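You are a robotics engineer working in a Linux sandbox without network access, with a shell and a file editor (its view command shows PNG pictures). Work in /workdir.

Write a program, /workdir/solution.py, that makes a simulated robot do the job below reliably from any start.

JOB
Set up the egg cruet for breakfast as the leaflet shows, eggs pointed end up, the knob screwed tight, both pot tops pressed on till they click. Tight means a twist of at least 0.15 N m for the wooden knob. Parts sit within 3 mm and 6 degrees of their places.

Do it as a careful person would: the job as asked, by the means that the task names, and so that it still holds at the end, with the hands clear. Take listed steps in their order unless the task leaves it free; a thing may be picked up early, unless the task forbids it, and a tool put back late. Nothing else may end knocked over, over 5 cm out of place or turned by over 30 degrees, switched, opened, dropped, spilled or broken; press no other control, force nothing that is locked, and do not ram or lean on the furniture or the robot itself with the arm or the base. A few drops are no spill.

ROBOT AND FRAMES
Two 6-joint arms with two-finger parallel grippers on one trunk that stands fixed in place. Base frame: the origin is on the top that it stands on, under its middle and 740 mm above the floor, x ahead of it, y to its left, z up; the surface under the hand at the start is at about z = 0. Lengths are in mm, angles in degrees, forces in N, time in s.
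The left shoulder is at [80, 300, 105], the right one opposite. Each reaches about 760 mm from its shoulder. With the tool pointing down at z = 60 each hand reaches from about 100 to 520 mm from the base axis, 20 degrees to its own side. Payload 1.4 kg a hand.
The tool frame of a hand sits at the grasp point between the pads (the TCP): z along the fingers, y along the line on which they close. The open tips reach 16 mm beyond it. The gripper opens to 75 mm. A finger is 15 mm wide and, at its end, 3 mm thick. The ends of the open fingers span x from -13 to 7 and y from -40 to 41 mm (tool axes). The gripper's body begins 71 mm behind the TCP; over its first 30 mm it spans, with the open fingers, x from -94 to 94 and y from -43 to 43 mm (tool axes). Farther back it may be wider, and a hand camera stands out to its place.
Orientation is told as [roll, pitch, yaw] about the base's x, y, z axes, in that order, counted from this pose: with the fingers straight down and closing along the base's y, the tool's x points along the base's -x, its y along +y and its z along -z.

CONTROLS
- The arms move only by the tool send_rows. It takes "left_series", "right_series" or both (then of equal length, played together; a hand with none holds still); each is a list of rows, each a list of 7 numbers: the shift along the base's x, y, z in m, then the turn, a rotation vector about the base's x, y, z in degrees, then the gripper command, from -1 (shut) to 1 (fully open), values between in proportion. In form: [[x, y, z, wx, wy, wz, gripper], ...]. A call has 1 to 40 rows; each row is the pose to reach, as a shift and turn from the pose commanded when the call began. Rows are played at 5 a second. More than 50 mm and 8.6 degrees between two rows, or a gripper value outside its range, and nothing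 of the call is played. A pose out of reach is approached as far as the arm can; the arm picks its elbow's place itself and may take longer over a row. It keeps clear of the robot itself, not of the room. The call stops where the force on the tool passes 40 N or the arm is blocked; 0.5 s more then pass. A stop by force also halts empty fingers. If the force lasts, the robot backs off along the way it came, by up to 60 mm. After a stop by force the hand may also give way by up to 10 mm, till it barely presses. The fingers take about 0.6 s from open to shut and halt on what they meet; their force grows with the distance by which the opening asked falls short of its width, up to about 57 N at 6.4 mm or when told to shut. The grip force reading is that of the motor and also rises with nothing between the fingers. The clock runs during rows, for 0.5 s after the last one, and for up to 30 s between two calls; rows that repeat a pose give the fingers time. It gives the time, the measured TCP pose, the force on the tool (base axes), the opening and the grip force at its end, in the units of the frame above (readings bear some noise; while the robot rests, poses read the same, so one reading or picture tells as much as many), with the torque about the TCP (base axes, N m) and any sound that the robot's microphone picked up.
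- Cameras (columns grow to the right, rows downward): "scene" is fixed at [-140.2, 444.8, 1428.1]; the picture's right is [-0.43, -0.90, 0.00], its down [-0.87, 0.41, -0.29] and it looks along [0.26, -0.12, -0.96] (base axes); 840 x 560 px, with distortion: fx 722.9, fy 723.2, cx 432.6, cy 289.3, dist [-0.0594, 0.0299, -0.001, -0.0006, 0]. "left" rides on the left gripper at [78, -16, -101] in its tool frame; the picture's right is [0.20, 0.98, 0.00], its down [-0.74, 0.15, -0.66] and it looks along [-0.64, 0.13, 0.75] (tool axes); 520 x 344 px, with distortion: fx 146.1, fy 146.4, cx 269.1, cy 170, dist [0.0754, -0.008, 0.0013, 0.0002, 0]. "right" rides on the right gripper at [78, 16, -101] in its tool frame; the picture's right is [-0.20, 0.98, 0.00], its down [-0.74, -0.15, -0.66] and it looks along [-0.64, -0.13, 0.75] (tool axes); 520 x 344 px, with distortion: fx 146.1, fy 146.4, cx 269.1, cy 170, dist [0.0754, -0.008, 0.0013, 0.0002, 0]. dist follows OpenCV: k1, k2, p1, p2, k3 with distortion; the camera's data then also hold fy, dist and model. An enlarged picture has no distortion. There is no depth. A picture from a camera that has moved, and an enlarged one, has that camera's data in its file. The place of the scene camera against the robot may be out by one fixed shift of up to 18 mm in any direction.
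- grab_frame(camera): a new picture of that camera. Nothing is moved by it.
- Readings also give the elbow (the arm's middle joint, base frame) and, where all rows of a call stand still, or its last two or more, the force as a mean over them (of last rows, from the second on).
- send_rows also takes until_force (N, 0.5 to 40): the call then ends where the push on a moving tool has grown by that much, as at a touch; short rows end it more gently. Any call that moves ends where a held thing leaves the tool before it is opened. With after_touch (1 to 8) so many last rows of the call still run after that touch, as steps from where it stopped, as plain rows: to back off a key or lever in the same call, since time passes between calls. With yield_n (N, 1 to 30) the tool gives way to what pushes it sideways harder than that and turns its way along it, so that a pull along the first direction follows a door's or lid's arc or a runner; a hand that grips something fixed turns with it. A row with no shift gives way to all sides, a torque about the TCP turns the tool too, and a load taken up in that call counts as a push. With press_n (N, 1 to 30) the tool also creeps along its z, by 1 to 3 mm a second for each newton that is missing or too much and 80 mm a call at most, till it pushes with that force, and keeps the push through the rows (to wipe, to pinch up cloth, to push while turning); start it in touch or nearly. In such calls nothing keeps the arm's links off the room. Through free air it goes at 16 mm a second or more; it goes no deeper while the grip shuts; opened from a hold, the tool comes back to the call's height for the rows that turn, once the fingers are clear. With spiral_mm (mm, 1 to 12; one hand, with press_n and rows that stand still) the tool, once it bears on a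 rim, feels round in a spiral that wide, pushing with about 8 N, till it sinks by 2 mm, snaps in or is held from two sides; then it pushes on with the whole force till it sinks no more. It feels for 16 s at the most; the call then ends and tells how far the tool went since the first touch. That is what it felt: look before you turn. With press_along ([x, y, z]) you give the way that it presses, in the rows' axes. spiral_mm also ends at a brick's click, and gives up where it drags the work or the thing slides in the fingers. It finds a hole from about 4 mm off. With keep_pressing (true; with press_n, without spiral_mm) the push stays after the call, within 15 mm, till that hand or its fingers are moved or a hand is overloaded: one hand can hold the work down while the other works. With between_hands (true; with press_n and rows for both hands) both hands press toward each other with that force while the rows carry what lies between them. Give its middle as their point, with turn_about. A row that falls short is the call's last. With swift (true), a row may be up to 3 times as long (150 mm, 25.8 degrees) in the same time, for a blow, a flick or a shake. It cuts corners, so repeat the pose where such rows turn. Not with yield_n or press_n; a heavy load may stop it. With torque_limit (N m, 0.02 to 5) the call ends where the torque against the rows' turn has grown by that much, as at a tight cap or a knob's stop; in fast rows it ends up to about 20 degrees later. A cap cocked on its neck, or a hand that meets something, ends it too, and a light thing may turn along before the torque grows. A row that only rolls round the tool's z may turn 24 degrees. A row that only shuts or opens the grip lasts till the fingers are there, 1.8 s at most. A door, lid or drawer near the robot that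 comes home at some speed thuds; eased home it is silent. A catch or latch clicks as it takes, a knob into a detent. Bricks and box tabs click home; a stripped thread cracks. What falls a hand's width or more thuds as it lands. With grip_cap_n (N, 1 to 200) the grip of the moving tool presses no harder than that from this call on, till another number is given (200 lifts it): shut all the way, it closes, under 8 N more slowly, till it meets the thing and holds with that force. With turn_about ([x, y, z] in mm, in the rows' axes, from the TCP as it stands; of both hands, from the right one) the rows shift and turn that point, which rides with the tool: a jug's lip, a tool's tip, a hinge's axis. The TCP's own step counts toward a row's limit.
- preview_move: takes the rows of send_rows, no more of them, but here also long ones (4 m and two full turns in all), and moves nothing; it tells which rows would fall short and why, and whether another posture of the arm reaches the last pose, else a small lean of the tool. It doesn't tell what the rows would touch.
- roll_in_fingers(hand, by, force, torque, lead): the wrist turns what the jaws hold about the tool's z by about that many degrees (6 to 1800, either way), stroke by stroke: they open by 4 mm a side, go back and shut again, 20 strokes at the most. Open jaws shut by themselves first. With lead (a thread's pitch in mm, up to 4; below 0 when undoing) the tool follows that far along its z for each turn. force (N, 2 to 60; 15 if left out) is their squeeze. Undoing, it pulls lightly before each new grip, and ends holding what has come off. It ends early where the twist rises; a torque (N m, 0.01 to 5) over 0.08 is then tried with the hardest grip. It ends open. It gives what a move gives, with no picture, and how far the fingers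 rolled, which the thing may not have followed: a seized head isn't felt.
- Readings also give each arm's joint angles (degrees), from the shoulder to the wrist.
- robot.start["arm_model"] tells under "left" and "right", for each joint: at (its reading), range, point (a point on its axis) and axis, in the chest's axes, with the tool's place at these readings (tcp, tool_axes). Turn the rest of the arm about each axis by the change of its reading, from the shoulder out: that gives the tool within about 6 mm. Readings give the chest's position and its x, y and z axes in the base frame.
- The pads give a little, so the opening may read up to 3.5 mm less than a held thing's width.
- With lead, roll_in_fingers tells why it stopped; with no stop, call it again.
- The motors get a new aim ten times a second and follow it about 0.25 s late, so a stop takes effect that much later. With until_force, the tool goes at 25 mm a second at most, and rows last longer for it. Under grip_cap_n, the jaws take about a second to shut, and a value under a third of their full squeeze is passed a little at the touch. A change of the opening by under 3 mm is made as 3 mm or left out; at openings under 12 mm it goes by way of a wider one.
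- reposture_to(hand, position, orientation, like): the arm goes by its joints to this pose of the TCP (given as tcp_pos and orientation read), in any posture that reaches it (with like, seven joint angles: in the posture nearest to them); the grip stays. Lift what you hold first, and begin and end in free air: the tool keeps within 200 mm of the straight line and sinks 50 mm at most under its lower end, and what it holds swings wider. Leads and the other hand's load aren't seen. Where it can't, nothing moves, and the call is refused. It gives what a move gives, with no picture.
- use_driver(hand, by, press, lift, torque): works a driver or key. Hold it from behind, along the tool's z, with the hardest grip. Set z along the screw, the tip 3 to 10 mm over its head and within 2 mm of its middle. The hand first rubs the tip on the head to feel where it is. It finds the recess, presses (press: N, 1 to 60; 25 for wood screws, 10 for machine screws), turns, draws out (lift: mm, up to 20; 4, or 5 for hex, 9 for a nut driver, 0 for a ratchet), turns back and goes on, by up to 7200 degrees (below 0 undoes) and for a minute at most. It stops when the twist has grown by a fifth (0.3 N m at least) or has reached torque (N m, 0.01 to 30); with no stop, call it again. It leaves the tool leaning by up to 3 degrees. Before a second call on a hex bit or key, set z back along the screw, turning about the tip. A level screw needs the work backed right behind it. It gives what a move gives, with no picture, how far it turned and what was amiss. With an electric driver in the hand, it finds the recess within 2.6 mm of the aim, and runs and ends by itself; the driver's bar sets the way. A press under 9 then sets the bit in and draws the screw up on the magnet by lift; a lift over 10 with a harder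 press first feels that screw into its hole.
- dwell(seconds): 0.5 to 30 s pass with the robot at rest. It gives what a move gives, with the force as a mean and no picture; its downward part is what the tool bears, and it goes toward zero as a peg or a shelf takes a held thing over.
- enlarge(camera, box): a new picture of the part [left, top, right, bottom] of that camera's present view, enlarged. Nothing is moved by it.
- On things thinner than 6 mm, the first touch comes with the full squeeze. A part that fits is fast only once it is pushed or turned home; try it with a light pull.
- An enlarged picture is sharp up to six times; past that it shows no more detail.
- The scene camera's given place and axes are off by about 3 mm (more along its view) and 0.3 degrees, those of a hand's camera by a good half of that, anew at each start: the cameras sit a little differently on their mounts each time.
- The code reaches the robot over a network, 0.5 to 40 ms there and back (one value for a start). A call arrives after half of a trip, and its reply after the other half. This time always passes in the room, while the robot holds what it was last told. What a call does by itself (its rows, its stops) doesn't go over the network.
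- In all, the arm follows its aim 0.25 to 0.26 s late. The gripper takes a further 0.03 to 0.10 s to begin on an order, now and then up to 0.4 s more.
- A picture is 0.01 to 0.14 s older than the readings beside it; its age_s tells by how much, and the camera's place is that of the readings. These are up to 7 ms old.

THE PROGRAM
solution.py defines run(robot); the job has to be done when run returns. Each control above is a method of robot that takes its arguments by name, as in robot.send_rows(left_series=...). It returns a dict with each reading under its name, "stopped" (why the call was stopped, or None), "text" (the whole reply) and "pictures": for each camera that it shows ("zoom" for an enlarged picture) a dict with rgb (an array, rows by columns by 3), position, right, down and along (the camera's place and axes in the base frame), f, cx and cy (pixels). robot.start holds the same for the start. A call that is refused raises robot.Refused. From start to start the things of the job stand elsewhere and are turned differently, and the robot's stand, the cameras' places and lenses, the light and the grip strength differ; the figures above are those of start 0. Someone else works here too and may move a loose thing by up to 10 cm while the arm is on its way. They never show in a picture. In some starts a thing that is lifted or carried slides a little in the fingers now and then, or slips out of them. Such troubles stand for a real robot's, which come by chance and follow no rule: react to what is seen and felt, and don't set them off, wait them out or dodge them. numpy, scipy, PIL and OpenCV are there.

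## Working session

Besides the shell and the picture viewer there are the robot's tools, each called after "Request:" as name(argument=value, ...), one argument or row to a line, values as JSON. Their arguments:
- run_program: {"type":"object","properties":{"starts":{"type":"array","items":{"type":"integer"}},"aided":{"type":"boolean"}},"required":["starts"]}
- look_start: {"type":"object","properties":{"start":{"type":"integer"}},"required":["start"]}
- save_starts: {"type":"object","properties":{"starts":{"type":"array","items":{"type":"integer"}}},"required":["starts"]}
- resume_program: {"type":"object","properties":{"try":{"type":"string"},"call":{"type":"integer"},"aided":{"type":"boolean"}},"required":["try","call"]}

Start 0 reads:
t: 0.0
left_tcp_pos: [397.6, 296.5, 123.5]
left_orientation: [-0.4, 0.6, 0.0]
left_force: [0.7, 0.9, -0.1]
left_wrist_torque: [-0.01, 0.03, -0.02]
left_width: 75.0
left_gripper_force: 0.1
left_joint angles: [0.4, 25.2, 0.0, 74.2, 81.2, 89.6, 0.4]
left_elbow: [192.1, 298.9, 343.9]
right_tcp_pos: [396.4, -296.9, 127.4]
right_orientation: [0.1, 1.3, 0.1]
right_force: [0.7, 0.8, -0.3]
right_wrist_torque: [0.01, -0.02, -0.02]
right_width: 75.0
right_gripper_force: 0.1
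right_joint angles: [0.4, 25.8, 0.0, 72.5, 83.0, 89.9, 0.3]
right_elbow: [195.0, -298.9, 342.8]
chest position: [-0.1, 0.1, 105.2]
chest axes: [[1.0, 0.0, 0.0], [0.0, 1.0, 0.0], [0.0, 0.0, 1.0]]
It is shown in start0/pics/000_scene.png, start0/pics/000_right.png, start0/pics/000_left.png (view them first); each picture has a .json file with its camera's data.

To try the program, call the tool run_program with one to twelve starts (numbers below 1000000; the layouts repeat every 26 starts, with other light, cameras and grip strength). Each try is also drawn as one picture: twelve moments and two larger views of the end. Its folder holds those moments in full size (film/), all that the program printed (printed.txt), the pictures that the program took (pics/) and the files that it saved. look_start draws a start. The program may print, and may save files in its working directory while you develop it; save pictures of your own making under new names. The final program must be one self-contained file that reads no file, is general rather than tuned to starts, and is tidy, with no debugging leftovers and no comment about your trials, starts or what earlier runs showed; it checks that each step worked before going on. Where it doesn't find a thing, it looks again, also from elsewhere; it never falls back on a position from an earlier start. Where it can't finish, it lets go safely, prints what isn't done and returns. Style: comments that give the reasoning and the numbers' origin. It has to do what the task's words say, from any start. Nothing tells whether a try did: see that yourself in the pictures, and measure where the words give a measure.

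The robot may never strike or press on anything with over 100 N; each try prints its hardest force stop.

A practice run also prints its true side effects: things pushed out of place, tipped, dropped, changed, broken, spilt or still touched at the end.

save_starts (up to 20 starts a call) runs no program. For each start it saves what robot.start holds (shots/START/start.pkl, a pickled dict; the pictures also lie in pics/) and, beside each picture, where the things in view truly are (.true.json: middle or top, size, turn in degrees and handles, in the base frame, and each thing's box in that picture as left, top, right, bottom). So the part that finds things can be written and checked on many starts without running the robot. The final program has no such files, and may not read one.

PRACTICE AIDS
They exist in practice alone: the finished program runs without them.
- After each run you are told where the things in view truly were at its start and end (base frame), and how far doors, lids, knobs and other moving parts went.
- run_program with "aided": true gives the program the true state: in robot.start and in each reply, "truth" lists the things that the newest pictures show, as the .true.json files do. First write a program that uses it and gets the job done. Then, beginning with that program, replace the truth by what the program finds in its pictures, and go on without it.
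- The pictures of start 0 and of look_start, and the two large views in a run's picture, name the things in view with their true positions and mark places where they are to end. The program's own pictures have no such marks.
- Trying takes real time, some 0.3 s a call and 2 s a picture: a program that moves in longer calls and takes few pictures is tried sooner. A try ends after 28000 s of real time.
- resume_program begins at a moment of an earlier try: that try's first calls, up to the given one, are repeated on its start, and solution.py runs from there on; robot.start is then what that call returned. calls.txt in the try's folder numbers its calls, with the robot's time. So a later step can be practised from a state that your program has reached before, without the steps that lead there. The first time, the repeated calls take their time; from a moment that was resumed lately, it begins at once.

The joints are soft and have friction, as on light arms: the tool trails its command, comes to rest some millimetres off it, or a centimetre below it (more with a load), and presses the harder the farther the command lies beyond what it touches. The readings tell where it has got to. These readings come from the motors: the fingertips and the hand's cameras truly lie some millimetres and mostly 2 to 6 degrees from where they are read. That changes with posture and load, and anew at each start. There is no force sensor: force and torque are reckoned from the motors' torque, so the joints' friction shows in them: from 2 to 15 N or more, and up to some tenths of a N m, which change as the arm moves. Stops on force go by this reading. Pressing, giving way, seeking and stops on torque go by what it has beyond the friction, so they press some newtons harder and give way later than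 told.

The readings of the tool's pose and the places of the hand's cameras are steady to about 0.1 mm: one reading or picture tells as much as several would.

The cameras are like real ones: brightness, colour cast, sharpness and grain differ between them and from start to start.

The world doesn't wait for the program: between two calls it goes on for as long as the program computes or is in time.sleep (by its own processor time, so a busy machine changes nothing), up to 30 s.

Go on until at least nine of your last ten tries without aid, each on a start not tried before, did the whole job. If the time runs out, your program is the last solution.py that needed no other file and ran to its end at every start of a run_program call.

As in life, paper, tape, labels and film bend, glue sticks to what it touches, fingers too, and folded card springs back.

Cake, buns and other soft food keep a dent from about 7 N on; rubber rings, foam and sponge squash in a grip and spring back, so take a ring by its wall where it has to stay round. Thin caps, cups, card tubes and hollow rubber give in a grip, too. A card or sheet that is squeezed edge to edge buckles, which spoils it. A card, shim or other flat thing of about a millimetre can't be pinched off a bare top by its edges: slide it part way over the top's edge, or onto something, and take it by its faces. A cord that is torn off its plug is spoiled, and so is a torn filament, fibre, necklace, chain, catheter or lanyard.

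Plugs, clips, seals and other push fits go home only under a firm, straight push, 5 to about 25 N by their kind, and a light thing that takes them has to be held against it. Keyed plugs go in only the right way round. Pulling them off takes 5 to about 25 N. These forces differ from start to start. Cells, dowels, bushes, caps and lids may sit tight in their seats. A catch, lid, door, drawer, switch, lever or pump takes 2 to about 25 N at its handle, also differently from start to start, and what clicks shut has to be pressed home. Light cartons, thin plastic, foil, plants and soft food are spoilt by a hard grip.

```bash
cd /workdir; ls -laR . | head -50; cat start0/pics/*.json; nproc; python3 -c "import cv2, scipy, numpy; print(cv2.__version__, scipy.__version__, numpy.__version__)"
```

```text
.:
total 16
drwxr-xr-x  4 agent agent 4096 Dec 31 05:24 .
drwxr-xr-x 22 root  root  4096 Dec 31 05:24 ..
drwxr-xr-x  2 agent agent 4096 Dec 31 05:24 pics
drwxr-xr-x  3 agent agent 4096 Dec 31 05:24 start0

./pics:
total 8
drwxr-xr-x 2 agent agent 4096 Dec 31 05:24 .
drwxr-xr-x 4 agent agent 4096 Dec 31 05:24 ..

./start0:
total 12
drwxr-xr-x 3 agent agent 4096 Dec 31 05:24 .
drwxr-xr-x 4 agent agent 4096 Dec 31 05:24 ..
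drwxr-xr-x 2 agent agent 4096 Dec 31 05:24 pics

./start0/pics:
total 1304
drwxr-xr-x 2 agent agent   4096 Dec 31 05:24 .
drwxr-xr-x 3 agent agent   4096 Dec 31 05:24 ..
-rw-r--r-- 1 agent agent    272 Jan  1  1970 000_left.json
-rw-r--r-- 1 agent agent 283131 Jan  1  1970 000_left.png
-rw-r--r-- 1 agent agent    275 Jan  1  1970 000_right.json
-rw-r--r-- 1 agent agent 270313 Jan  1  1970 000_right.png
-rw-r--r-- 1 agent agent    275 Jan  1  1970 000_scene.json
-rw-r--r-- 1 agent agent 757456 Jan  1  1970 000_scene.png
{"position": [320.2, 281.2, 225.8], "right": [-0.2029, 0.9792, -0.0046], "down": [0.7451, 0.1574, 0.6482], "along": [0.6354, 0.1281, -0.7615], "f": 146.1, "cx": 269.1, "cy": 170.0, "fy": 146.4, "dist": [0.0754, -0.008, 0.0013, 0.0002, 0], "model": "radial", "age_s": 0.02}{"position": [321.1, -281.0, 229.4], "right": [0.2004, 0.9797, -0.0022], "down": [0.7534, -0.1528, 0.6396], "along": [0.6263, -0.1298, -0.7687], "f": 146.1, "cx": 269.1, "cy": 170.0, "fy": 146.4, "dist": [0.0754, -0.008, 0.0013, 0.0002, 0], "model": "radial", "age_s": 0.016}{"position": [-140.2, 444.8, 1428.1], "right": [-0.4255, -0.9049, 0.0], "down": [-0.8669, 0.4077, -0.2867], "along": [0.2595, -0.122, -0.958], "f": 722.9, "cx": 432.6, "cy": 289.3, "fy": 723.2, "dist": [-0.0594, 0.0299, -0.001, -0.0006, 0], "model": "radial", "age_s": 0.052}2
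4.12.0 1.16.1 2.3.5
```

View /workdir/start0/pics/000_scene.png

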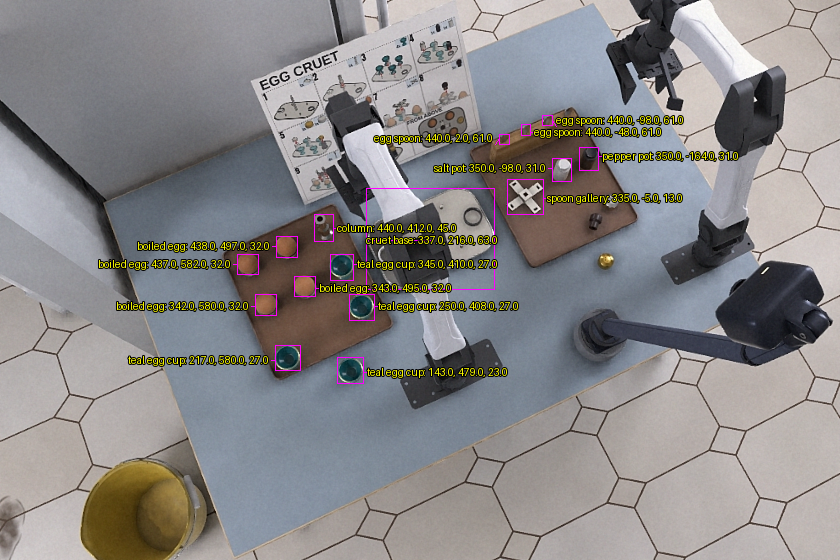

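View /workdir/start0/pics/000_right.png

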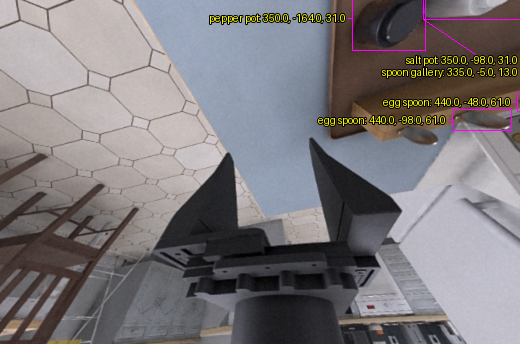

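View /workdir/start0/pics/000_left.png

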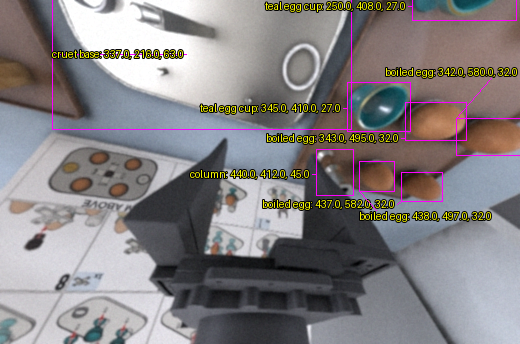

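Request:
save_starts(
  starts=[0,1,2,3,4,5,6,7,8,9,10,11,12],
)

```text
shots/0: start.pkl, pics/000_scene.true.json, pics/000_right.true.json, pics/000_left.true.json
shots/1: start.pkl, pics/000_scene.true.json, pics/000_right.true.json, pics/000_left.true.json
shots/2: start.pkl, pics/000_scene.true.json, pics/000_right.true.json, pics/000_left.true.json
shots/3: start.pkl, pics/000_scene.true.json, pics/000_right.true.json, pics/000_left.true.json
shots/4: start.pkl, pics/000_scene.true.json, pics/000_right.true.json, pics/000_left.true.json
shots/5: start.pkl, pics/000_scene.true.json, pics/000_right.true.json, pics/000_left.true.json
shots/6: start.pkl, pics/000_scene.true.json, pics/000_right.true.json, pics/000_left.true.json
shots/7: start.pkl, pics/000_scene.true.json, pics/000_right.true.json, pics/000_left.true.json
shots/8: start.pkl, pics/000_scene.true.json, pics/000_right.true.json, pics/000_left.true.json
shots/9: start.pkl, pics/000_scene.true.json, pics/000_right.true.json, pics/000_left.true.json
shots/10: start.pkl, pics/000_scene.true.json, pics/000_right.true.json, pics/000_left.true.json
shots/11: start.pkl, pics/000_scene.true.json, pics/000_right.true.json, pics/000_left.true.json
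shots/12: start.pkl, pics/000_scene.true.json, pics/000_right.true.json, pics/000_left.true.json
```

Request:
look_start(
  start=1,
)

```text
t: 0.0
left_tcp_pos: [188.9, 627.7, 115.6]
left_orientation: [0.7, 0.0, 0.2]
left_force: [0.1, 0.1, -0.6]
left_wrist_torque: [0.02, 0.0, -0.01]
left_width: 75.0
left_gripper_force: 0.0
left_joint angles: [-62.0, 21.3, 0.0, 81.4, 76.7, 90.4, -61.8]
left_elbow: [114.0, 402.2, 350.9]
right_tcp_pos: [396.6, -296.5, 121.9]
right_orientation: [0.2, 1.4, -0.1]
right_force: [0.7, -0.5, -0.5]
right_wrist_torque: [0.01, -0.02, -0.01]
right_width: 75.0
right_gripper_force: 0.0
right_joint angles: [0.4, 25.8, 0.0, 73.7, 81.8, 89.8, 0.5]
right_elbow: [195.0, -298.9, 343.1]
chest position: [-0.1, -0.1, 105.0]
chest axes: [[1.0, 0.0, 0.0], [0.0, 1.0, 0.0], [0.0, 0.0, 1.0]]
pictures: runs/002_start1/pics/000_scene.png, runs/002_start1/pics/000_right.png, runs/002_start1/pics/000_left.png
```

```bash
cd /workdir; cat shots/0/pics/000_scene.true.json; echo; cat shots/1/pics/000_scene.true.json; echo; python3 -c "
import pickle
d=pickle.load(open('shots/0/start.pkl','rb'))
for k,v in d.items():
    if k!='pictures': print(k, ':', v)
for c,p in d['pictures'].items():
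    print(c,{k:(v if k!='rgb' else v.shape) for k,v in p.items()})
"
```

```text
{"time_s": 0.0, "things": [{"name": "cruet base", "centre": [337.0, 216.0, 63.0], "size": [250.0, 160.0, 125.0], "yaw": -90.0, "tilt": 0, "foot_top_z": [0.0, 125.0], "box": [366, 188, 494, 289]}, {"name": "column", "centre": [440.0, 412.0, 45.0], "size": [30.0, 30.0, 82.0], "yaw": -89.0, "tilt": 0, "foot_top_z": [4.0, 86.0], "box": [314, 214, 333, 241]}, {"name": "teal egg cup", "centre": [217.0, 580.0, 27.0], "size": [50.0, 50.0, 45.0], "yaw": 98.0, "tilt": 0, "foot_top_z": [4.0, 49.0], "box": [275, 345, 300, 370]}, {"name": "boiled egg", "centre": [342.0, 580.0, 32.0], "size": [42.0, 42.0, 55.0], "yaw": -89.0, "tilt": 0, "foot_top_z": [4.0, 59.0], "box": [255, 294, 276, 315]}, {"name": "teal egg cup", "centre": [143.0, 479.0, 23.0], "size": [50.0, 50.0, 45.0], "yaw": 40.0, "tilt": 0, "foot_top_z": [0.0, 45.0], "box": [337, 357, 363, 383]}, {"name": "boiled egg", "centre": [343.0, 495.0, 32.0], "size": [42.0, 42.0, 55.0], "yaw": -89.0, "tilt": 0, "foot_top_z": [4.0, 59.0], "box": [294, 276, 315, 296]}, {"name": "teal egg cup", "centre": [250.0, 408.0, 27.0], "size": [50.0, 50.0, 45.0], "yaw": -89.0, "tilt": 0, "foot_top_z": [4.0, 49.0], "box": [349, 294, 374, 320]}, {"name": "boiled egg", "centre": [437.0, 582.0, 32.0], "size": [42.0, 42.0, 55.0], "yaw": -89.0, "tilt": 0, "foot_top_z": [4.0, 59.0], "box": [237, 254, 258, 274]}, {"name": "teal egg cup", "centre": [345.0, 410.0, 27.0], "size": [50.0, 50.0, 45.0], "yaw": -89.0, "tilt": 0, "foot_top_z": [4.0, 49.0], "box": [330, 254, 353, 280]}, {"name": "boiled egg", "centre": [438.0, 497.0, 32.0], "size": [42.0, 42.0, 55.0], "yaw": -89.0, "tilt": 0, "foot_top_z": [4.0, 59.0], "box": [276, 236, 297, 257]}, {"name": "salt pot", "centre": [350.0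, -98.0, 31.0], "size": [32.0, 32.0, 54.0], "yaw": -90.0, "tilt": 0, "foot_top_z": [4.0, 58.0], "box": [552, 158, 571, 181]}, {"name": "pepper pot", "centre": [350.0, -164.0, 31.0], "size": [32.0, 32.0, 54.0], "yaw": -90.0, "tilt": 0, "foot_top_z": [4.0, 58.0], "box": [579, 147, 598, 170]}, {"name": "spoon gallery", "centre": [335.0, -5.0, 13.0], "size": [85.0, 85.0, 17.0], "yaw": -78.0, "tilt": 0, "foot_top_z": [4.0, 21.0], "box": [507, 179, 543, 214]}, {"name": "egg spoon", "centre": [440.0, 2.0, 61.0], "size": [22.0, 6.0, 106.0], "yaw": -90.0, "tilt": 0, "foot_top_z": [8.0, 114.0], "box": [499, 134, 509, 144]}, {"name": "egg spoon", "centre": [440.0, -48.0, 61.0], "size": [22.0, 6.0, 106.0], "yaw": -90.0, "tilt": 0, "foot_top_z": [8.0, 114.0], "box": [521, 124, 530, 135]}, {"name": "egg spoon", "centre": [440.0, -98.0, 61.0], "size": [22.0, 6.0, 106.0], "yaw": -90.0, "tilt": 0, "foot_top_z": [8.0, 114.0], "box": [542, 115, 552, 125]}]}
{"time_s": 0.0, "things": [{"name": "cruet base", "centre": [368.0, 221.0, 63.0], "size": [250.0, 160.0, 125.0], "yaw": -93.0, "tilt": 0, "foot_top_z": [0.0, 125.0], "box": [320, 157, 465, 248]}, {"name": "column", "centre": [430.0, 422.0, 45.0], "size": [30.0, 30.0, 82.0], "yaw": -90.0, "tilt": 0, "foot_top_z": [4.0, 86.0], "box": [267, 144, 292, 178]}, {"name": "teal egg cup", "centre": [122.0, 578.0, 23.0], "size": [50.0, 50.0, 45.0], "yaw": 81.0, "tilt": 0, "foot_top_z": [0.0, 45.0], "box": [156, 317, 191, 347]}, {"name": "boiled egg", "centre": [335.0, 592.0, 32.0], "size": [42.0, 42.0, 55.0], "yaw": -90.0, "tilt": 0, "foot_top_z": [4.0, 59.0], "box": [166, 201, 193, 225]}, {"name": "teal egg cup", "centre": [131.0, 501.0, 23.0], "size": [50.0, 50.0, 45.0], "yaw": 70.0, "tilt": 0, "foot_top_z": [0.0, 45.0], "box": [203, 327, 236, 343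]}, {"name": "boiled egg", "centre": [335.0, 507.0, 32.0], "size": [42.0, 42.0, 55.0], "yaw": -90.0, "tilt": 0, "foot_top_z": [4.0, 59.0], "box": [216, 201, 241, 227]}, {"name": "teal egg cup", "centre": [240.0, 422.0, 27.0], "size": [50.0, 50.0, 45.0], "yaw": -90.0, "tilt": 0, "foot_top_z": [4.0, 49.0], "box": [255, 249, 286, 281]}, {"name": "boiled egg", "centre": [430.0, 592.0, 32.0], "size": [42.0, 42.0, 55.0], "yaw": -90.0, "tilt": 0, "foot_top_z": [4.0, 59.0], "box": [173, 151, 198, 176]}, {"name": "teal egg cup", "centre": [335.0, 422.0, 27.0], "size": [50.0, 50.0, 45.0], "yaw": -90.0, "tilt": 0, "foot_top_z": [4.0, 49.0], "box": [259, 197, 289, 229]}, {"name": "boiled egg", "centre": [430.0, 507.0, 32.0], "size": [42.0, 42.0, 55.0], "yaw": -90.0, "tilt": 0, "foot_top_z": [4.0, 59.0], "box": [221, 151, 245, 177]}, {"name": "salt pot", "centre": [350.0, -98.0, 31.0], "size": [32.0, 32.0, 54.0], "yaw": -90.0, "tilt": 0, "foot_top_z": [4.0, 58.0], "box": [563, 197, 587, 223]}, {"name": "pepper pot", "centre": [350.0, -164.0, 31.0], "size": [32.0, 32.0, 54.0], "yaw": -90.0, "tilt": 0, "foot_top_z": [4.0, 58.0], "box": [601, 198, 626, 224]}, {"name": "spoon gallery", "centre": [335.0, -5.0, 13.0], "size": [85.0, 85.0, 17.0], "yaw": -78.0, "tilt": 0, "foot_top_z": [4.0, 21.0], "box": [496, 198, 546, 246]}, {"name": "egg spoon", "centre": [440.0, 2.0, 61.0], "size": [22.0, 6.0, 106.0], "yaw": -90.0, "tilt": 0, "foot_top_z": [8.0, 114.0], "box": [516, 140, 529, 150]}, {"name": "egg spoon", "centre": [440.0, -48.0, 61.0], "size": [22.0, 6.0, 106.0], "yaw": -90.0, "tilt": 0, "foot_top_z": [8.0, 114.0], "box": [545, 140, 559, 150]}, {"name": "egg spoon", "centre": [440.0, -98.0, 61.0], "size": [22.0, 6.0, 106.0], "yaw": -90.0, "tilt": 0, "foot_top_z": [8.0, 114.0], "box": [575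, 141, 589, 151]}]}
stopped : None
text : t: 0.0
left_tcp_pos: [397.6, 296.5, 123.5]
left_orientation: [-0.4, 0.6, 0.0]
left_force: [0.7, 0.9, -0.1]
left_wrist_torque: [-0.01, 0.03, -0.02]
left_width: 75.0
left_gripper_force: 0.1
left_joint angles: [0.4, 25.2, 0.0, 74.2, 81.2, 89.6, 0.4]
left_elbow: [192.1, 298.9, 343.9]
right_tcp_pos: [396.4, -296.9, 127.4]
right_orientation: [0.1, 1.3, 0.1]
right_force: [0.7, 0.8, -0.3]
right_wrist_torque: [0.01, -0.02, -0.02]
right_width: 75.0
right_gripper_force: 0.1
right_joint angles: [0.4, 25.8, 0.0, 72.5, 83.0, 89.9, 0.3]
right_elbow: [195.0, -298.9, 342.8]
chest position: [-0.1, 0.1, 105.2]
chest axes: [[1.0, 0.0, 0.0], [0.0, 1.0, 0.0], [0.0, 0.0, 1.0]]
t : 0.0
left_tcp_pos : [397.6, 296.5, 123.5]
left_orientation : [-0.4, 0.6, 0.0]
left_force : [0.7, 0.9, -0.1]
left_wrist_torque : [-0.01, 0.03, -0.02]
left_width : 75.0
left_gripper_force : 0.1
left_joint angles : [0.4, 25.2, 0.0, 74.2, 81.2, 89.6, 0.4]
left_elbow : [192.1, 298.9, 343.9]
right_tcp_pos : [396.4, -296.9, 127.4]
right_orientation : [0.1, 1.3, 0.1]
right_force : [0.7, 0.8, -0.3]
right_wrist_torque : [0.01, -0.02, -0.02]
right_width : 75.0
right_gripper_force : 0.1
right_joint angles : [0.4, 25.8, 0.0, 72.5, 83.0, 89.9, 0.3]
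right_elbow : [195.0, -298.9, 342.8]
chest position : [-0.1, 0.1, 105.2]
chest axes : [[1.0, 0.0, 0.0], [0.0, 1.0, 0.0], [0.0, 0.0, 1.0]]
arm_model : {'left': {'at': [0.37, 25.18, 0.0, 74.18, 81.24, 89.6, 0.35], 'range': [[-148.0, 173.0], [-88.0, 118.0], [0.0, 0.0], [2.0, 175.0], [-88.0, 88.0], [2.0, 178.0], [-118.0, 118.0]], 'point': [[60.0, 300.0, -40.9], [80.0, 299.8, 0.0], [80.0, 299.8, 0.0], [192.3, 299.1, 239.0], [443.8, 297.5, 258.3], [482.5, 297.3, 183.9], [442.6, 297.3, 149.0]], 'axis': [[0.0, 0.0, -1.0], [0.0064, 1.0, 0.0], [0.0, 0.0, 0.0], [0.0064, 1.0, 0.0], [0.0064, 1.0, 0.0], [0.9999, -0.0064, -0.0106], [0.0106, 0.0069, 0.9999]], 'slides': [False, False, False, False, False, False, False], 'tcp': [397.3, 296.4, 18.5], 'tool_axes': [[-0.9999, 0.0003, 0.0106], [0.0002, 1.0, -0.0069], [-0.0106, -0.0069, -0.9999]]}, 'right': {'at': [0.42, 25.8, 0.0, 72.55, 82.96, 89.87, 0.28], 'range': [[-148.0, 173.0], [-88.0, 118.0], [0.0, 0.0], [2.0, 175.0], [-88.0, 88.0], [2.0, 178.0], [-118.0, 118.0]], 'point': [[60.0, -300.0, -40.9], [80.0, -299.8, 0.0], [80.0, -299.8, 0.0], [194.9, -299.0, 237.7], [446.0, -297.1, 261.5], [483.8, -296.9, 186.6], [443.5, -297.1, 152.3]], 'axis': [[0.0, 0.0, 1.0], [-0.0073, 1.0, 0.0], [0.0, 0.0, 0.0], [-0.0073, 1.0, 0.0], [-0.0073, 1.0, 0.0], [-0.9997, -0.0073, 0.0229], [-0.0229, 0.0022, -0.9997]], 'slides': [False, False, False, False, False, False, False], 'tcp': [396.5, -296.9, 22.3], 'tool_axes': [[-0.9997, -0.0024, 0.0229], [-0.0024, 1.0, 0.0022], [-0.0229, 0.0022, -0.9997]]}}
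scene {'position': array([-140.2,  444.8, 1428.1]), 'right': array([-0.4255, -0.9049,  0.    ]), 'down': array([-0.8669,  0.4077, -0.2867]), 'along': array([ 0.2595, -0.122 , -0.958 ]), 'f': 722.9, 'cx': 432.6, 'cy': 289.3, 'fy': 723.2, 'dist': array([-0.0594,  0.0299, -0.001 , -0.0006,  0.    ]), 'model': 'radial', 'age_s': 0.052, 'rgb': (560, 840, 3)}
right {'position': array([ 321.1, -281. ,  229.4]), 'right': array([ 0.2004,  0.9797, -0.0022]), 'down': array([ 0.7534, -0.1528,  0.6396]), 'along': array([ 0.6263, -0.1298, -0.7687]), 'f': 146.1, 'cx': 269.1, 'cy': 170.0, 'fy': 146.4, 'dist': array([ 0.0754, -0.008 ,  0.0013,  0.0002,  0.    ]), 'model': 'radial', 'age_s': 0.016, 'rgb': (344, 520, 3)}
left {'position': array([320.2, 281.2, 225.8]), 'right': array([-0.2029,  0.9792, -0.0046]), 'down': array([0.7451, 0.1574, 0.6482]), 'along': array([ 0.6354,  0.1281, -0.7615]), 'f': 146.1, 'cx': 269.1, 'cy': 170.0, 'fy': 146.4, 'dist': array([ 0.0754, -0.008 ,  0.0013,  0.0002,  0.    ]), 'model': 'radial', 'age_s': 0.02, 'rgb': (344, 520, 3)}
```

View /workdir/runs/002_start1/pics/000_scene.png

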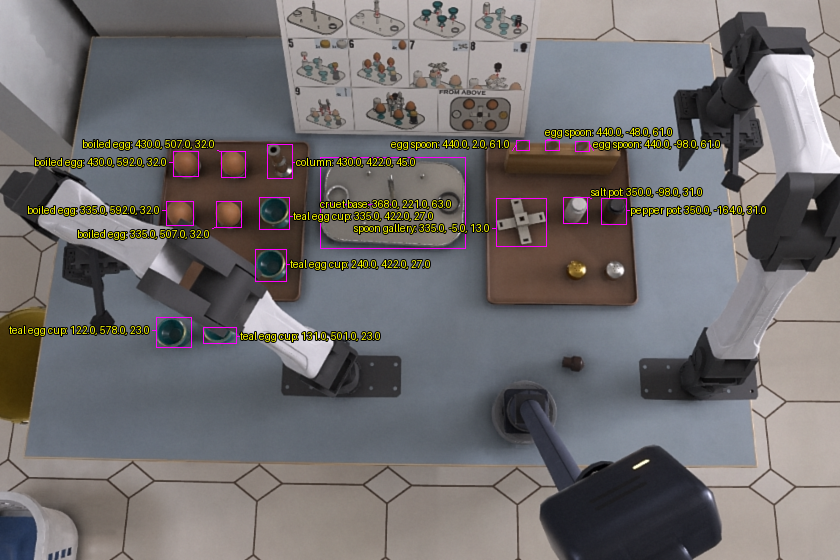

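Request:
save_starts(
  starts=[13,14,15,16,17,18,19,20,21,22,23,24,25],
)

```text
shots/13: start.pkl, pics/000_scene.true.json, pics/000_right.true.json, pics/000_left.true.json
shots/14: start.pkl, pics/000_scene.true.json, pics/000_right.true.json, pics/000_left.true.json
shots/15: start.pkl, pics/000_scene.true.json, pics/000_right.true.json, pics/000_left.true.json
shots/16: start.pkl, pics/000_scene.true.json, pics/000_right.true.json, pics/000_left.true.json
shots/17: start.pkl, pics/000_scene.true.json, pics/000_right.true.json, pics/000_left.true.json
shots/18: start.pkl, pics/000_scene.true.json, pics/000_right.true.json, pics/000_left.true.json
shots/19: start.pkl, pics/000_scene.true.json, pics/000_right.true.json, pics/000_left.true.json
shots/20: start.pkl, pics/000_scene.true.json, pics/000_right.true.json, pics/000_left.true.json
shots/21: start.pkl, pics/000_scene.true.json, pics/000_right.true.json, pics/000_left.true.json
shots/22: start.pkl, pics/000_scene.true.json, pics/000_right.true.json, pics/000_left.true.json
shots/23: start.pkl, pics/000_scene.true.json, pics/000_right.true.json, pics/000_left.true.json
shots/24: start.pkl, pics/000_scene.true.json, pics/000_right.true.json, pics/000_left.true.json
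shots/25: start.pkl, pics/000_scene.true.json, pics/000_right.true.json, pics/000_left.true.json
```

```bash
cd /workdir; mkdir -p dev/v; cat > dev/mont.py <<'E'
import cv2,numpy as np,sys
def mont(ims,cols,scale=1.0,labels=None):
    ims=[cv2.resize(i,None,fx=scale,fy=scale,interpolation=cv2.INTER_AREA if scale<1 else cv2.INTER_CUBIC) for i in ims]
    h=max(i.shape[0] for i in ims);w=max(i.shape[1] for i in ims)
    rows=(len(ims)+cols-1)//cols
    out=np.zeros((rows*h,cols*w,3),np.uint8)
    for k,i in enumerate(ims):
        i=i.copy()
        if i.ndim==2: i=cv2.cvtColor(i,cv2.COLOR_GRAY2BGR)
        if labels is not None: cv2.putText(i,str(labels[k]),(3,14),0,0.5,(0,0,255),1)
        out[k//cols*h:k//cols*h+i.shape[0],k%cols*w:k%cols*w+i.shape[1]]=i
    return out
E
python3 - <<'E'
import sys; sys.path.insert(0,'dev')
from mont import *
import pickle,json
for g in range(3):
    ks=list(range(g*9,min(26,g*9+9)))
    ims=[pickle.load(open(f'shots/{k}/start.pkl','rb'))['pictures']['scene']['rgb'][:,:,::-1] for k in ks]
    cv2.imwrite(f'dev/v/m{g}.png',mont(ims,3,0.75,ks))
for k in range(26):
    d=pickle.load(open(f'shots/{k}/start.pkl','rb'))
    p=d['pictures']['scene']
    th={}
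    for c in ('scene','left','right'):
        for t in json.load(open(f'shots/{k}/pics/000_{c}.true.json'))['things']:
            th[(t['name'],tuple(t['centre']))]=t
    print(k,p['position'],p['f'],d['left_tcp_pos'],d['right_tcp_pos'],d['pictures']['left']['f'],d['chest position'])
    print('    ','; '.join(f"{n[0].split()[-1] if 'pot' not in n[0] else n[0]} {int(n[1][0])},{int(n[1][1])}"+(f" y{int(t['yaw'])}" if n[0] in('cruet base','spoon gallery') else '')+(f" TILT{t['tilt']}" if t['tilt'] else '') for n,t in sorted(th.items())))
E
```

```text
0 [-140.2  444.8 1428.1] 722.9 [397.6, 296.5, 123.5] [396.4, -296.9, 127.4] 146.1 [-0.1, 0.1, 105.2]
     egg 342,580; egg 343,495; egg 437,582; egg 438,497; column 440,412; base 337,216 y-90; spoon 440,-98; spoon 440,-48; spoon 440,2; pepper pot 350,-164; salt pot 350,-98; gallery 335,-5 y-78; cup 143,479; cup 217,580; cup 250,408; cup 345,410
1 [ -76.4  154.6 1121.6] 671.5 [188.9, 627.7, 115.6] [396.6, -296.5, 121.9] 146.1 [-0.1, -0.1, 105.0]
     egg 335,507; egg 335,592; egg 430,507; egg 430,592; column 430,422; base 368,221 y-93; spoon 440,-98; spoon 440,-48; spoon 440,2; pepper pot 350,-164; salt pot 350,-98; gallery 335,-5 y-78; cup 122,578; cup 131,501; cup 240,422; cup 335,422
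2 [ -14.1 -163.  1022.7] 665.4 [396.0, 297.1, 116.9] [396.7, -296.7, 122.4] 146.1 [-0.1, 0.3, 104.8]
     egg 329,485; egg 330,400; egg 424,486; egg 425,401; column 426,316; base 299,152 y-174; spoon 440,-198; spoon 440,-148; spoon 440,-98; pepper pot 350,-264; salt pot 350,-198; gallery 335,-105 y-78; cup 66,457; cup 218,386; cup 236,314; cup 331,315
3 [  53.3 -114.5 1119.3] 606.6 [396.6, 296.7, 117.1] [198.7, -523.6, 122.1] 146.1 [0.0, 0.0, 105.0]
     egg 335,207; egg 335,292; egg 430,207; egg 430,292; column 430,122; base 340,-87 y-91; spoon 440,-398; spoon 440,-348; spoon 440,-298; pepper pot 350,-464; salt pot 350,-398; gallery 335,-305 y-78; cup 113,147; cup 226,314; cup 240,122; cup 335,122
4 [  41.3  105.4 1070.1] 491.4 [397.6, 296.7, 118.4] [160.5, -541.9, 123.5] 146.1 [-0.1, 0.1, 104.8]
     egg 335,107; egg 335,192; egg 430,107; egg 430,192; column 430,22; base 258,-142 y173; spoon 440,-498; spoon 440,-448; spoon 440,-398; pepper pot 350,-564; salt pot 350,-498; gallery 335,-405 y-78; cup 123,89; cup 129,182; cup 240,22; cup 335,22
5 [-299.7  746.7 1144.3] 669.5 [397.2, 296.3, 127.7] [398.0, -296.4, 127.0] 146.1 [0.0, 0.0, 105.0]
     egg 335,357; egg 335,442; egg 430,357; egg 430,442; column 430,272; base 363,68 y80; spoon 445,-249; spoon 445,-199; spoon 445,-149; pepper pot 355,-315; salt pot 355,-249; gallery 340,-156 y-78; cup 62,501; cup 240,272; cup 275,362; cup 335,272
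6 [ -923.6 -1410.8  1246.6] 722.9 [398.0, 296.4, 118.2] [398.1, -296.2, 121.6] 146.1 [0.1, -0.1, 104.9]
     egg 312,356; egg 312,441; egg 407,356; egg 407,441; column 406,271; base 266,90 y6; spoon 440,-298; spoon 440,-248; spoon 440,-198; spoon 440,-148; pepper pot 350,-314; salt pot 350,-248; gallery 335,-155 y-78; cup 187,362; cup 216,272; cup 311,271
7 [  42.5  -42.2 1054.4] 708.0 [398.5, 296.9, 109.0] [398.1, -296.9, 131.7] 146.1 [-0.1, -0.1, 105.0]
     egg 335,407; egg 335,492; egg 430,407; egg 430,492; column 430,322; base 370,119 y-105; spoon 440,-198; spoon 440,-148; spoon 440,-98; pepper pot 350,-264; salt pot 350,-198; gallery 335,-105 y-78; cup 128,453; cup 240,322; cup 267,398; cup 335,322
8 [-194.3 -519.9  783.1] 722.9 [393.2, 296.7, 117.8] [397.4, -296.5, 122.2] 146.1 [-0.1, 0.1, 104.8]
     egg 335,507; egg 335,592; egg 430,507; egg 430,592; column 430,422; base 343,218 y-88; spoon 440,-98; spoon 440,-48; spoon 440,2; pepper pot 350,-164; salt pot 350,-98; gallery 335,-5 y-78; cup 21,531; cup 103,457; cup 240,422; cup 335,422
9 [ -38.8  -71.7 1089.5] 667.8 [188.0, 627.7, 115.5] [396.3, -296.8, 122.3] 146.1 [-0.3, -0.1, 105.1]
     egg 338,590; egg 341,505; egg 433,594; egg 436,509; column 440,424; base 338,208 y-86; spoon 440,-98; spoon 440,-48; spoon 440,2; pepper pot 350,-164; salt pot 350,-98; gallery 335,-5 y-78; cup 65,528; cup 154,446; cup 250,416; cup 345,420
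10 [  32.   142.2 1092.7] 722.9 [396.5, 296.7, 116.7] [396.9, -296.6, 122.1] 146.1 [-0.1, -0.2, 105.0]
     egg 335,407; egg 335,492; egg 430,407; egg 430,492; column 430,322; base 335,119 y-97; spoon 440,-248; spoon 440,-198; spoon 440,-148; spoon 440,-98; pepper pot 350,-264; salt pot 350,-198; gallery 335,-105 y-78; cup 63,538; cup 261,488; cup 335,322
11 [  38.7   -3.9 1058.2] 697.1 [397.1, 296.6, 116.5] [396.7, -296.7, 121.8] 146.1 [-0.0, 0.0, 105.0]
     egg 335,407; egg 335,492; egg 430,407; egg 430,492; column 430,322; base 360,114 y-80; spoon 453,-148; spoon 453,-98; spoon 454,-198; pepper pot 364,-264; salt pot 364,-198; gallery 348,-106 y-77; cup 64,471; cup 240,322; cup 270,393; cup 335,322
12 [ -62.6  163.9 1128.9] 570.2 [188.5, 627.9, 116.5] [396.6, -296.8, 122.5] 146.1 [0.0, 0.2, 105.1]
     egg 335,507; egg 335,592; egg 430,507; egg 430,592; column 430,422; base 348,218 y-76; spoon 440,-98; spoon 440,-48; spoon 440,2; pepper pot 350,-164; salt pot 350,-98; gallery 335,-5 y-78; cup 108,471; cup 222,613; cup 240,422; cup 335,422
13 [ -11.4  161.3 1147.9] 543.8 [189.5, 627.4, 115.9] [396.6, -296.8, 122.3] 146.1 [0.0, 0.1, 105.1]
     egg 343,507; egg 348,592; egg 438,502; egg 442,587; column 434,417; base 361,204 y-6; spoon 440,-98; spoon 440,-48; spoon 440,2; pepper pot 350,-164; salt pot 350,-98; gallery 335,-5 y-78; cup 107,486; cup 244,427; cup 253,596; cup 339,422
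14 [  42.3  368.7 1141.1] 487.9 [396.1, 296.7, 116.9] [396.2, -296.5, 121.7] 146.1 [0.1, 0.0, 104.8]
     egg 350,503; egg 352,588; egg 445,501; egg 447,586; column 443,416; base 328,221 y-86; spoon 440,-98; spoon 440,-48; spoon 440,2; pepper pot 350,-164; salt pot 350,-98; gallery 335,-5 y-78; cup 115,477; cup 253,419; cup 253,660; cup 348,418
15 [ -61.1 -120.5 1104.3] 722.9 [397.1, 296.8, 117.0] [188.9, -628.2, 121.5] 146.1 [0.1, -0.1, 105.1]
     egg 337,184; egg 341,99; egg 432,188; egg 436,103; column 439,18; base 281,-159 y-1; spoon 443,-402; spoon 445,-452; spoon 447,-502; pepper pot 361,-572; salt pot 357,-506; gallery 338,-414 y-75; cup 104,67; cup 213,198; cup 250,10; cup 344,14
16 [ -54.9   94.3 1030.6] 617.4 [395.7, 296.7, 117.7] [393.7, -297.0, 123.4] 146.1 [0.0, -0.0, 104.9]
     egg 329,396; egg 334,311; egg 424,401; egg 428,317; column 433,232; base 332,21 y-87; spoon 440,-298; spoon 440,-248; spoon 440,-198; pepper pot 350,-364; salt pot 350,-298; gallery 335,-205 y-78; cup 234,405; cup 238,321; cup 244,221; cup 338,226
17 [-203.8 -351.1  807.1] 709.2 [397.1, 296.9, 116.2] [396.4, -297.1, 121.5] 146.1 [0.1, -0.0, 105.0]
     egg 339,491; egg 343,406; egg 434,495; egg 438,410; column 442,325; base 327,125 y-91; spoon 445,-99; spoon 446,-149; spoon 447,-199; pepper pot 358,-266; salt pot 357,-200; gallery 340,-107 y-77; cup 126,456; cup 252,316; cup 271,445; cup 347,321
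18 [-256.   -53.4 1407.4] 722.9 [189.3, 628.0, 117.4] [396.9, -297.1, 122.1] 146.1 [0.1, 0.1, 104.9]
     egg 341,507; egg 344,592; egg 436,503; egg 439,588; column 432,418; base 315,217 y-90; spoon 440,-98; spoon 440,-48; spoon 440,2; pepper pot 350,-164; salt pot 350,-98; gallery 335,-5 y-78; cup 86,616; cup 112,455; cup 243,426; cup 337,422
19 [  19.4 -146.1 1017.1] 585.1 [393.3, 296.8, 119.8] [397.4, -296.8, 122.1] 146.1 [-0.0, -0.1, 105.0]
     egg 335,407; egg 335,492; egg 430,407; egg 430,492; column 430,322; base 322,122 y-88; spoon 440,-198; spoon 440,-148; spoon 440,-98; pepper pot 350,-264; salt pot 350,-198; gallery 335,-105 y-78; cup 105,520; cup 240,322; cup 257,427; cup 335,322
20 [  17.8  131.  1066.3] 528.2 [396.4, 296.8, 117.6] [188.5, -628.3, 122.2] 146.1 [-0.1, 0.1, 105.2]
     egg 335,107; egg 335,192; egg 430,107; egg 430,192; column 430,22; base 276,-167 y-178; spoon 440,-498; spoon 440,-448; spoon 440,-398; pepper pot 350,-564; salt pot 350,-498; gallery 335,-405 y-78; cup 134,51; cup 172,248; cup 240,22; cup 335,22
21 [  78.9  285.4 1055.9] 546.0 [396.3, 297.0, 117.2] [396.7, -296.5, 122.2] 146.1 [0.1, -0.1, 104.9]
     egg 335,407; egg 335,492; egg 430,407; egg 430,492; column 430,322; base 315,121 y178; spoon 440,-248; spoon 440,-198; spoon 440,-148; spoon 440,-98; pepper pot 350,-264; salt pot 350,-198; gallery 335,-105 y-78; cup 81,456; cup 266,430; cup 335,322
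22 [  32.3  175.2 1038.6] 536.9 [392.9, 296.8, 117.7] [397.0, -297.2, 121.9] 146.1 [-0.1, 0.0, 105.0]
     egg 313,301; egg 314,386; egg 408,301; egg 409,386; column 408,216; base 365,27 y-91; spoon 452,-302; spoon 453,-252; spoon 455,-202; pepper pot 359,-365; salt pot 362,-299; gallery 350,-206 y-80; cup 200,387; cup 218,216; cup 218,301; cup 313,216
23 [ -79.   -89.8 1054.8] 619.6 [202.0, 622.5, 110.2] [398.0, -296.5, 124.8] 146.1 [0.1, 0.2, 104.8]
     egg 289,534; egg 291,449; egg 384,536; egg 386,451; column 387,366; base 300,159 y-87; spoon 390,-148; spoon 390,-98; spoon 390,-48; pepper pot 300,-214; salt pot 300,-148; gallery 285,-55 y-78; cup 192,435; cup 197,363; cup 197,549; cup 292,364
24 [  63.9 -190.7 1009.8] 614.1 [396.3, 296.7, 117.4] [396.8, -296.6, 122.1] 146.1 [0.0, 0.0, 104.9]
     egg 325,392; egg 330,477; egg 420,386; egg 425,471; column 415,301; base 333,109 y-88; spoon 440,-248; spoon 440,-198; spoon 440,-148; spoon 440,-98; pepper pot 350,-264; salt pot 350,-198; gallery 335,-105 y-78; cup 225,313; cup 230,397; cup 320,307
25 [-114.3   52.1 1416.6] 722.9 [398.4, 296.5, 112.6] [394.8, -296.5, 122.9] 146.1 [-0.2, 0.1, 105.0]
     egg 287,448; egg 290,533; egg 382,444; egg 385,529; column 379,359; base 352,158 y97; spoon 390,-148; spoon 390,-98; spoon 390,-48; pepper pot 300,-214; salt pot 300,-148; gallery 285,-55 y-78; cup 169,527; cup 189,366; cup 192,451; cup 284,363
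```

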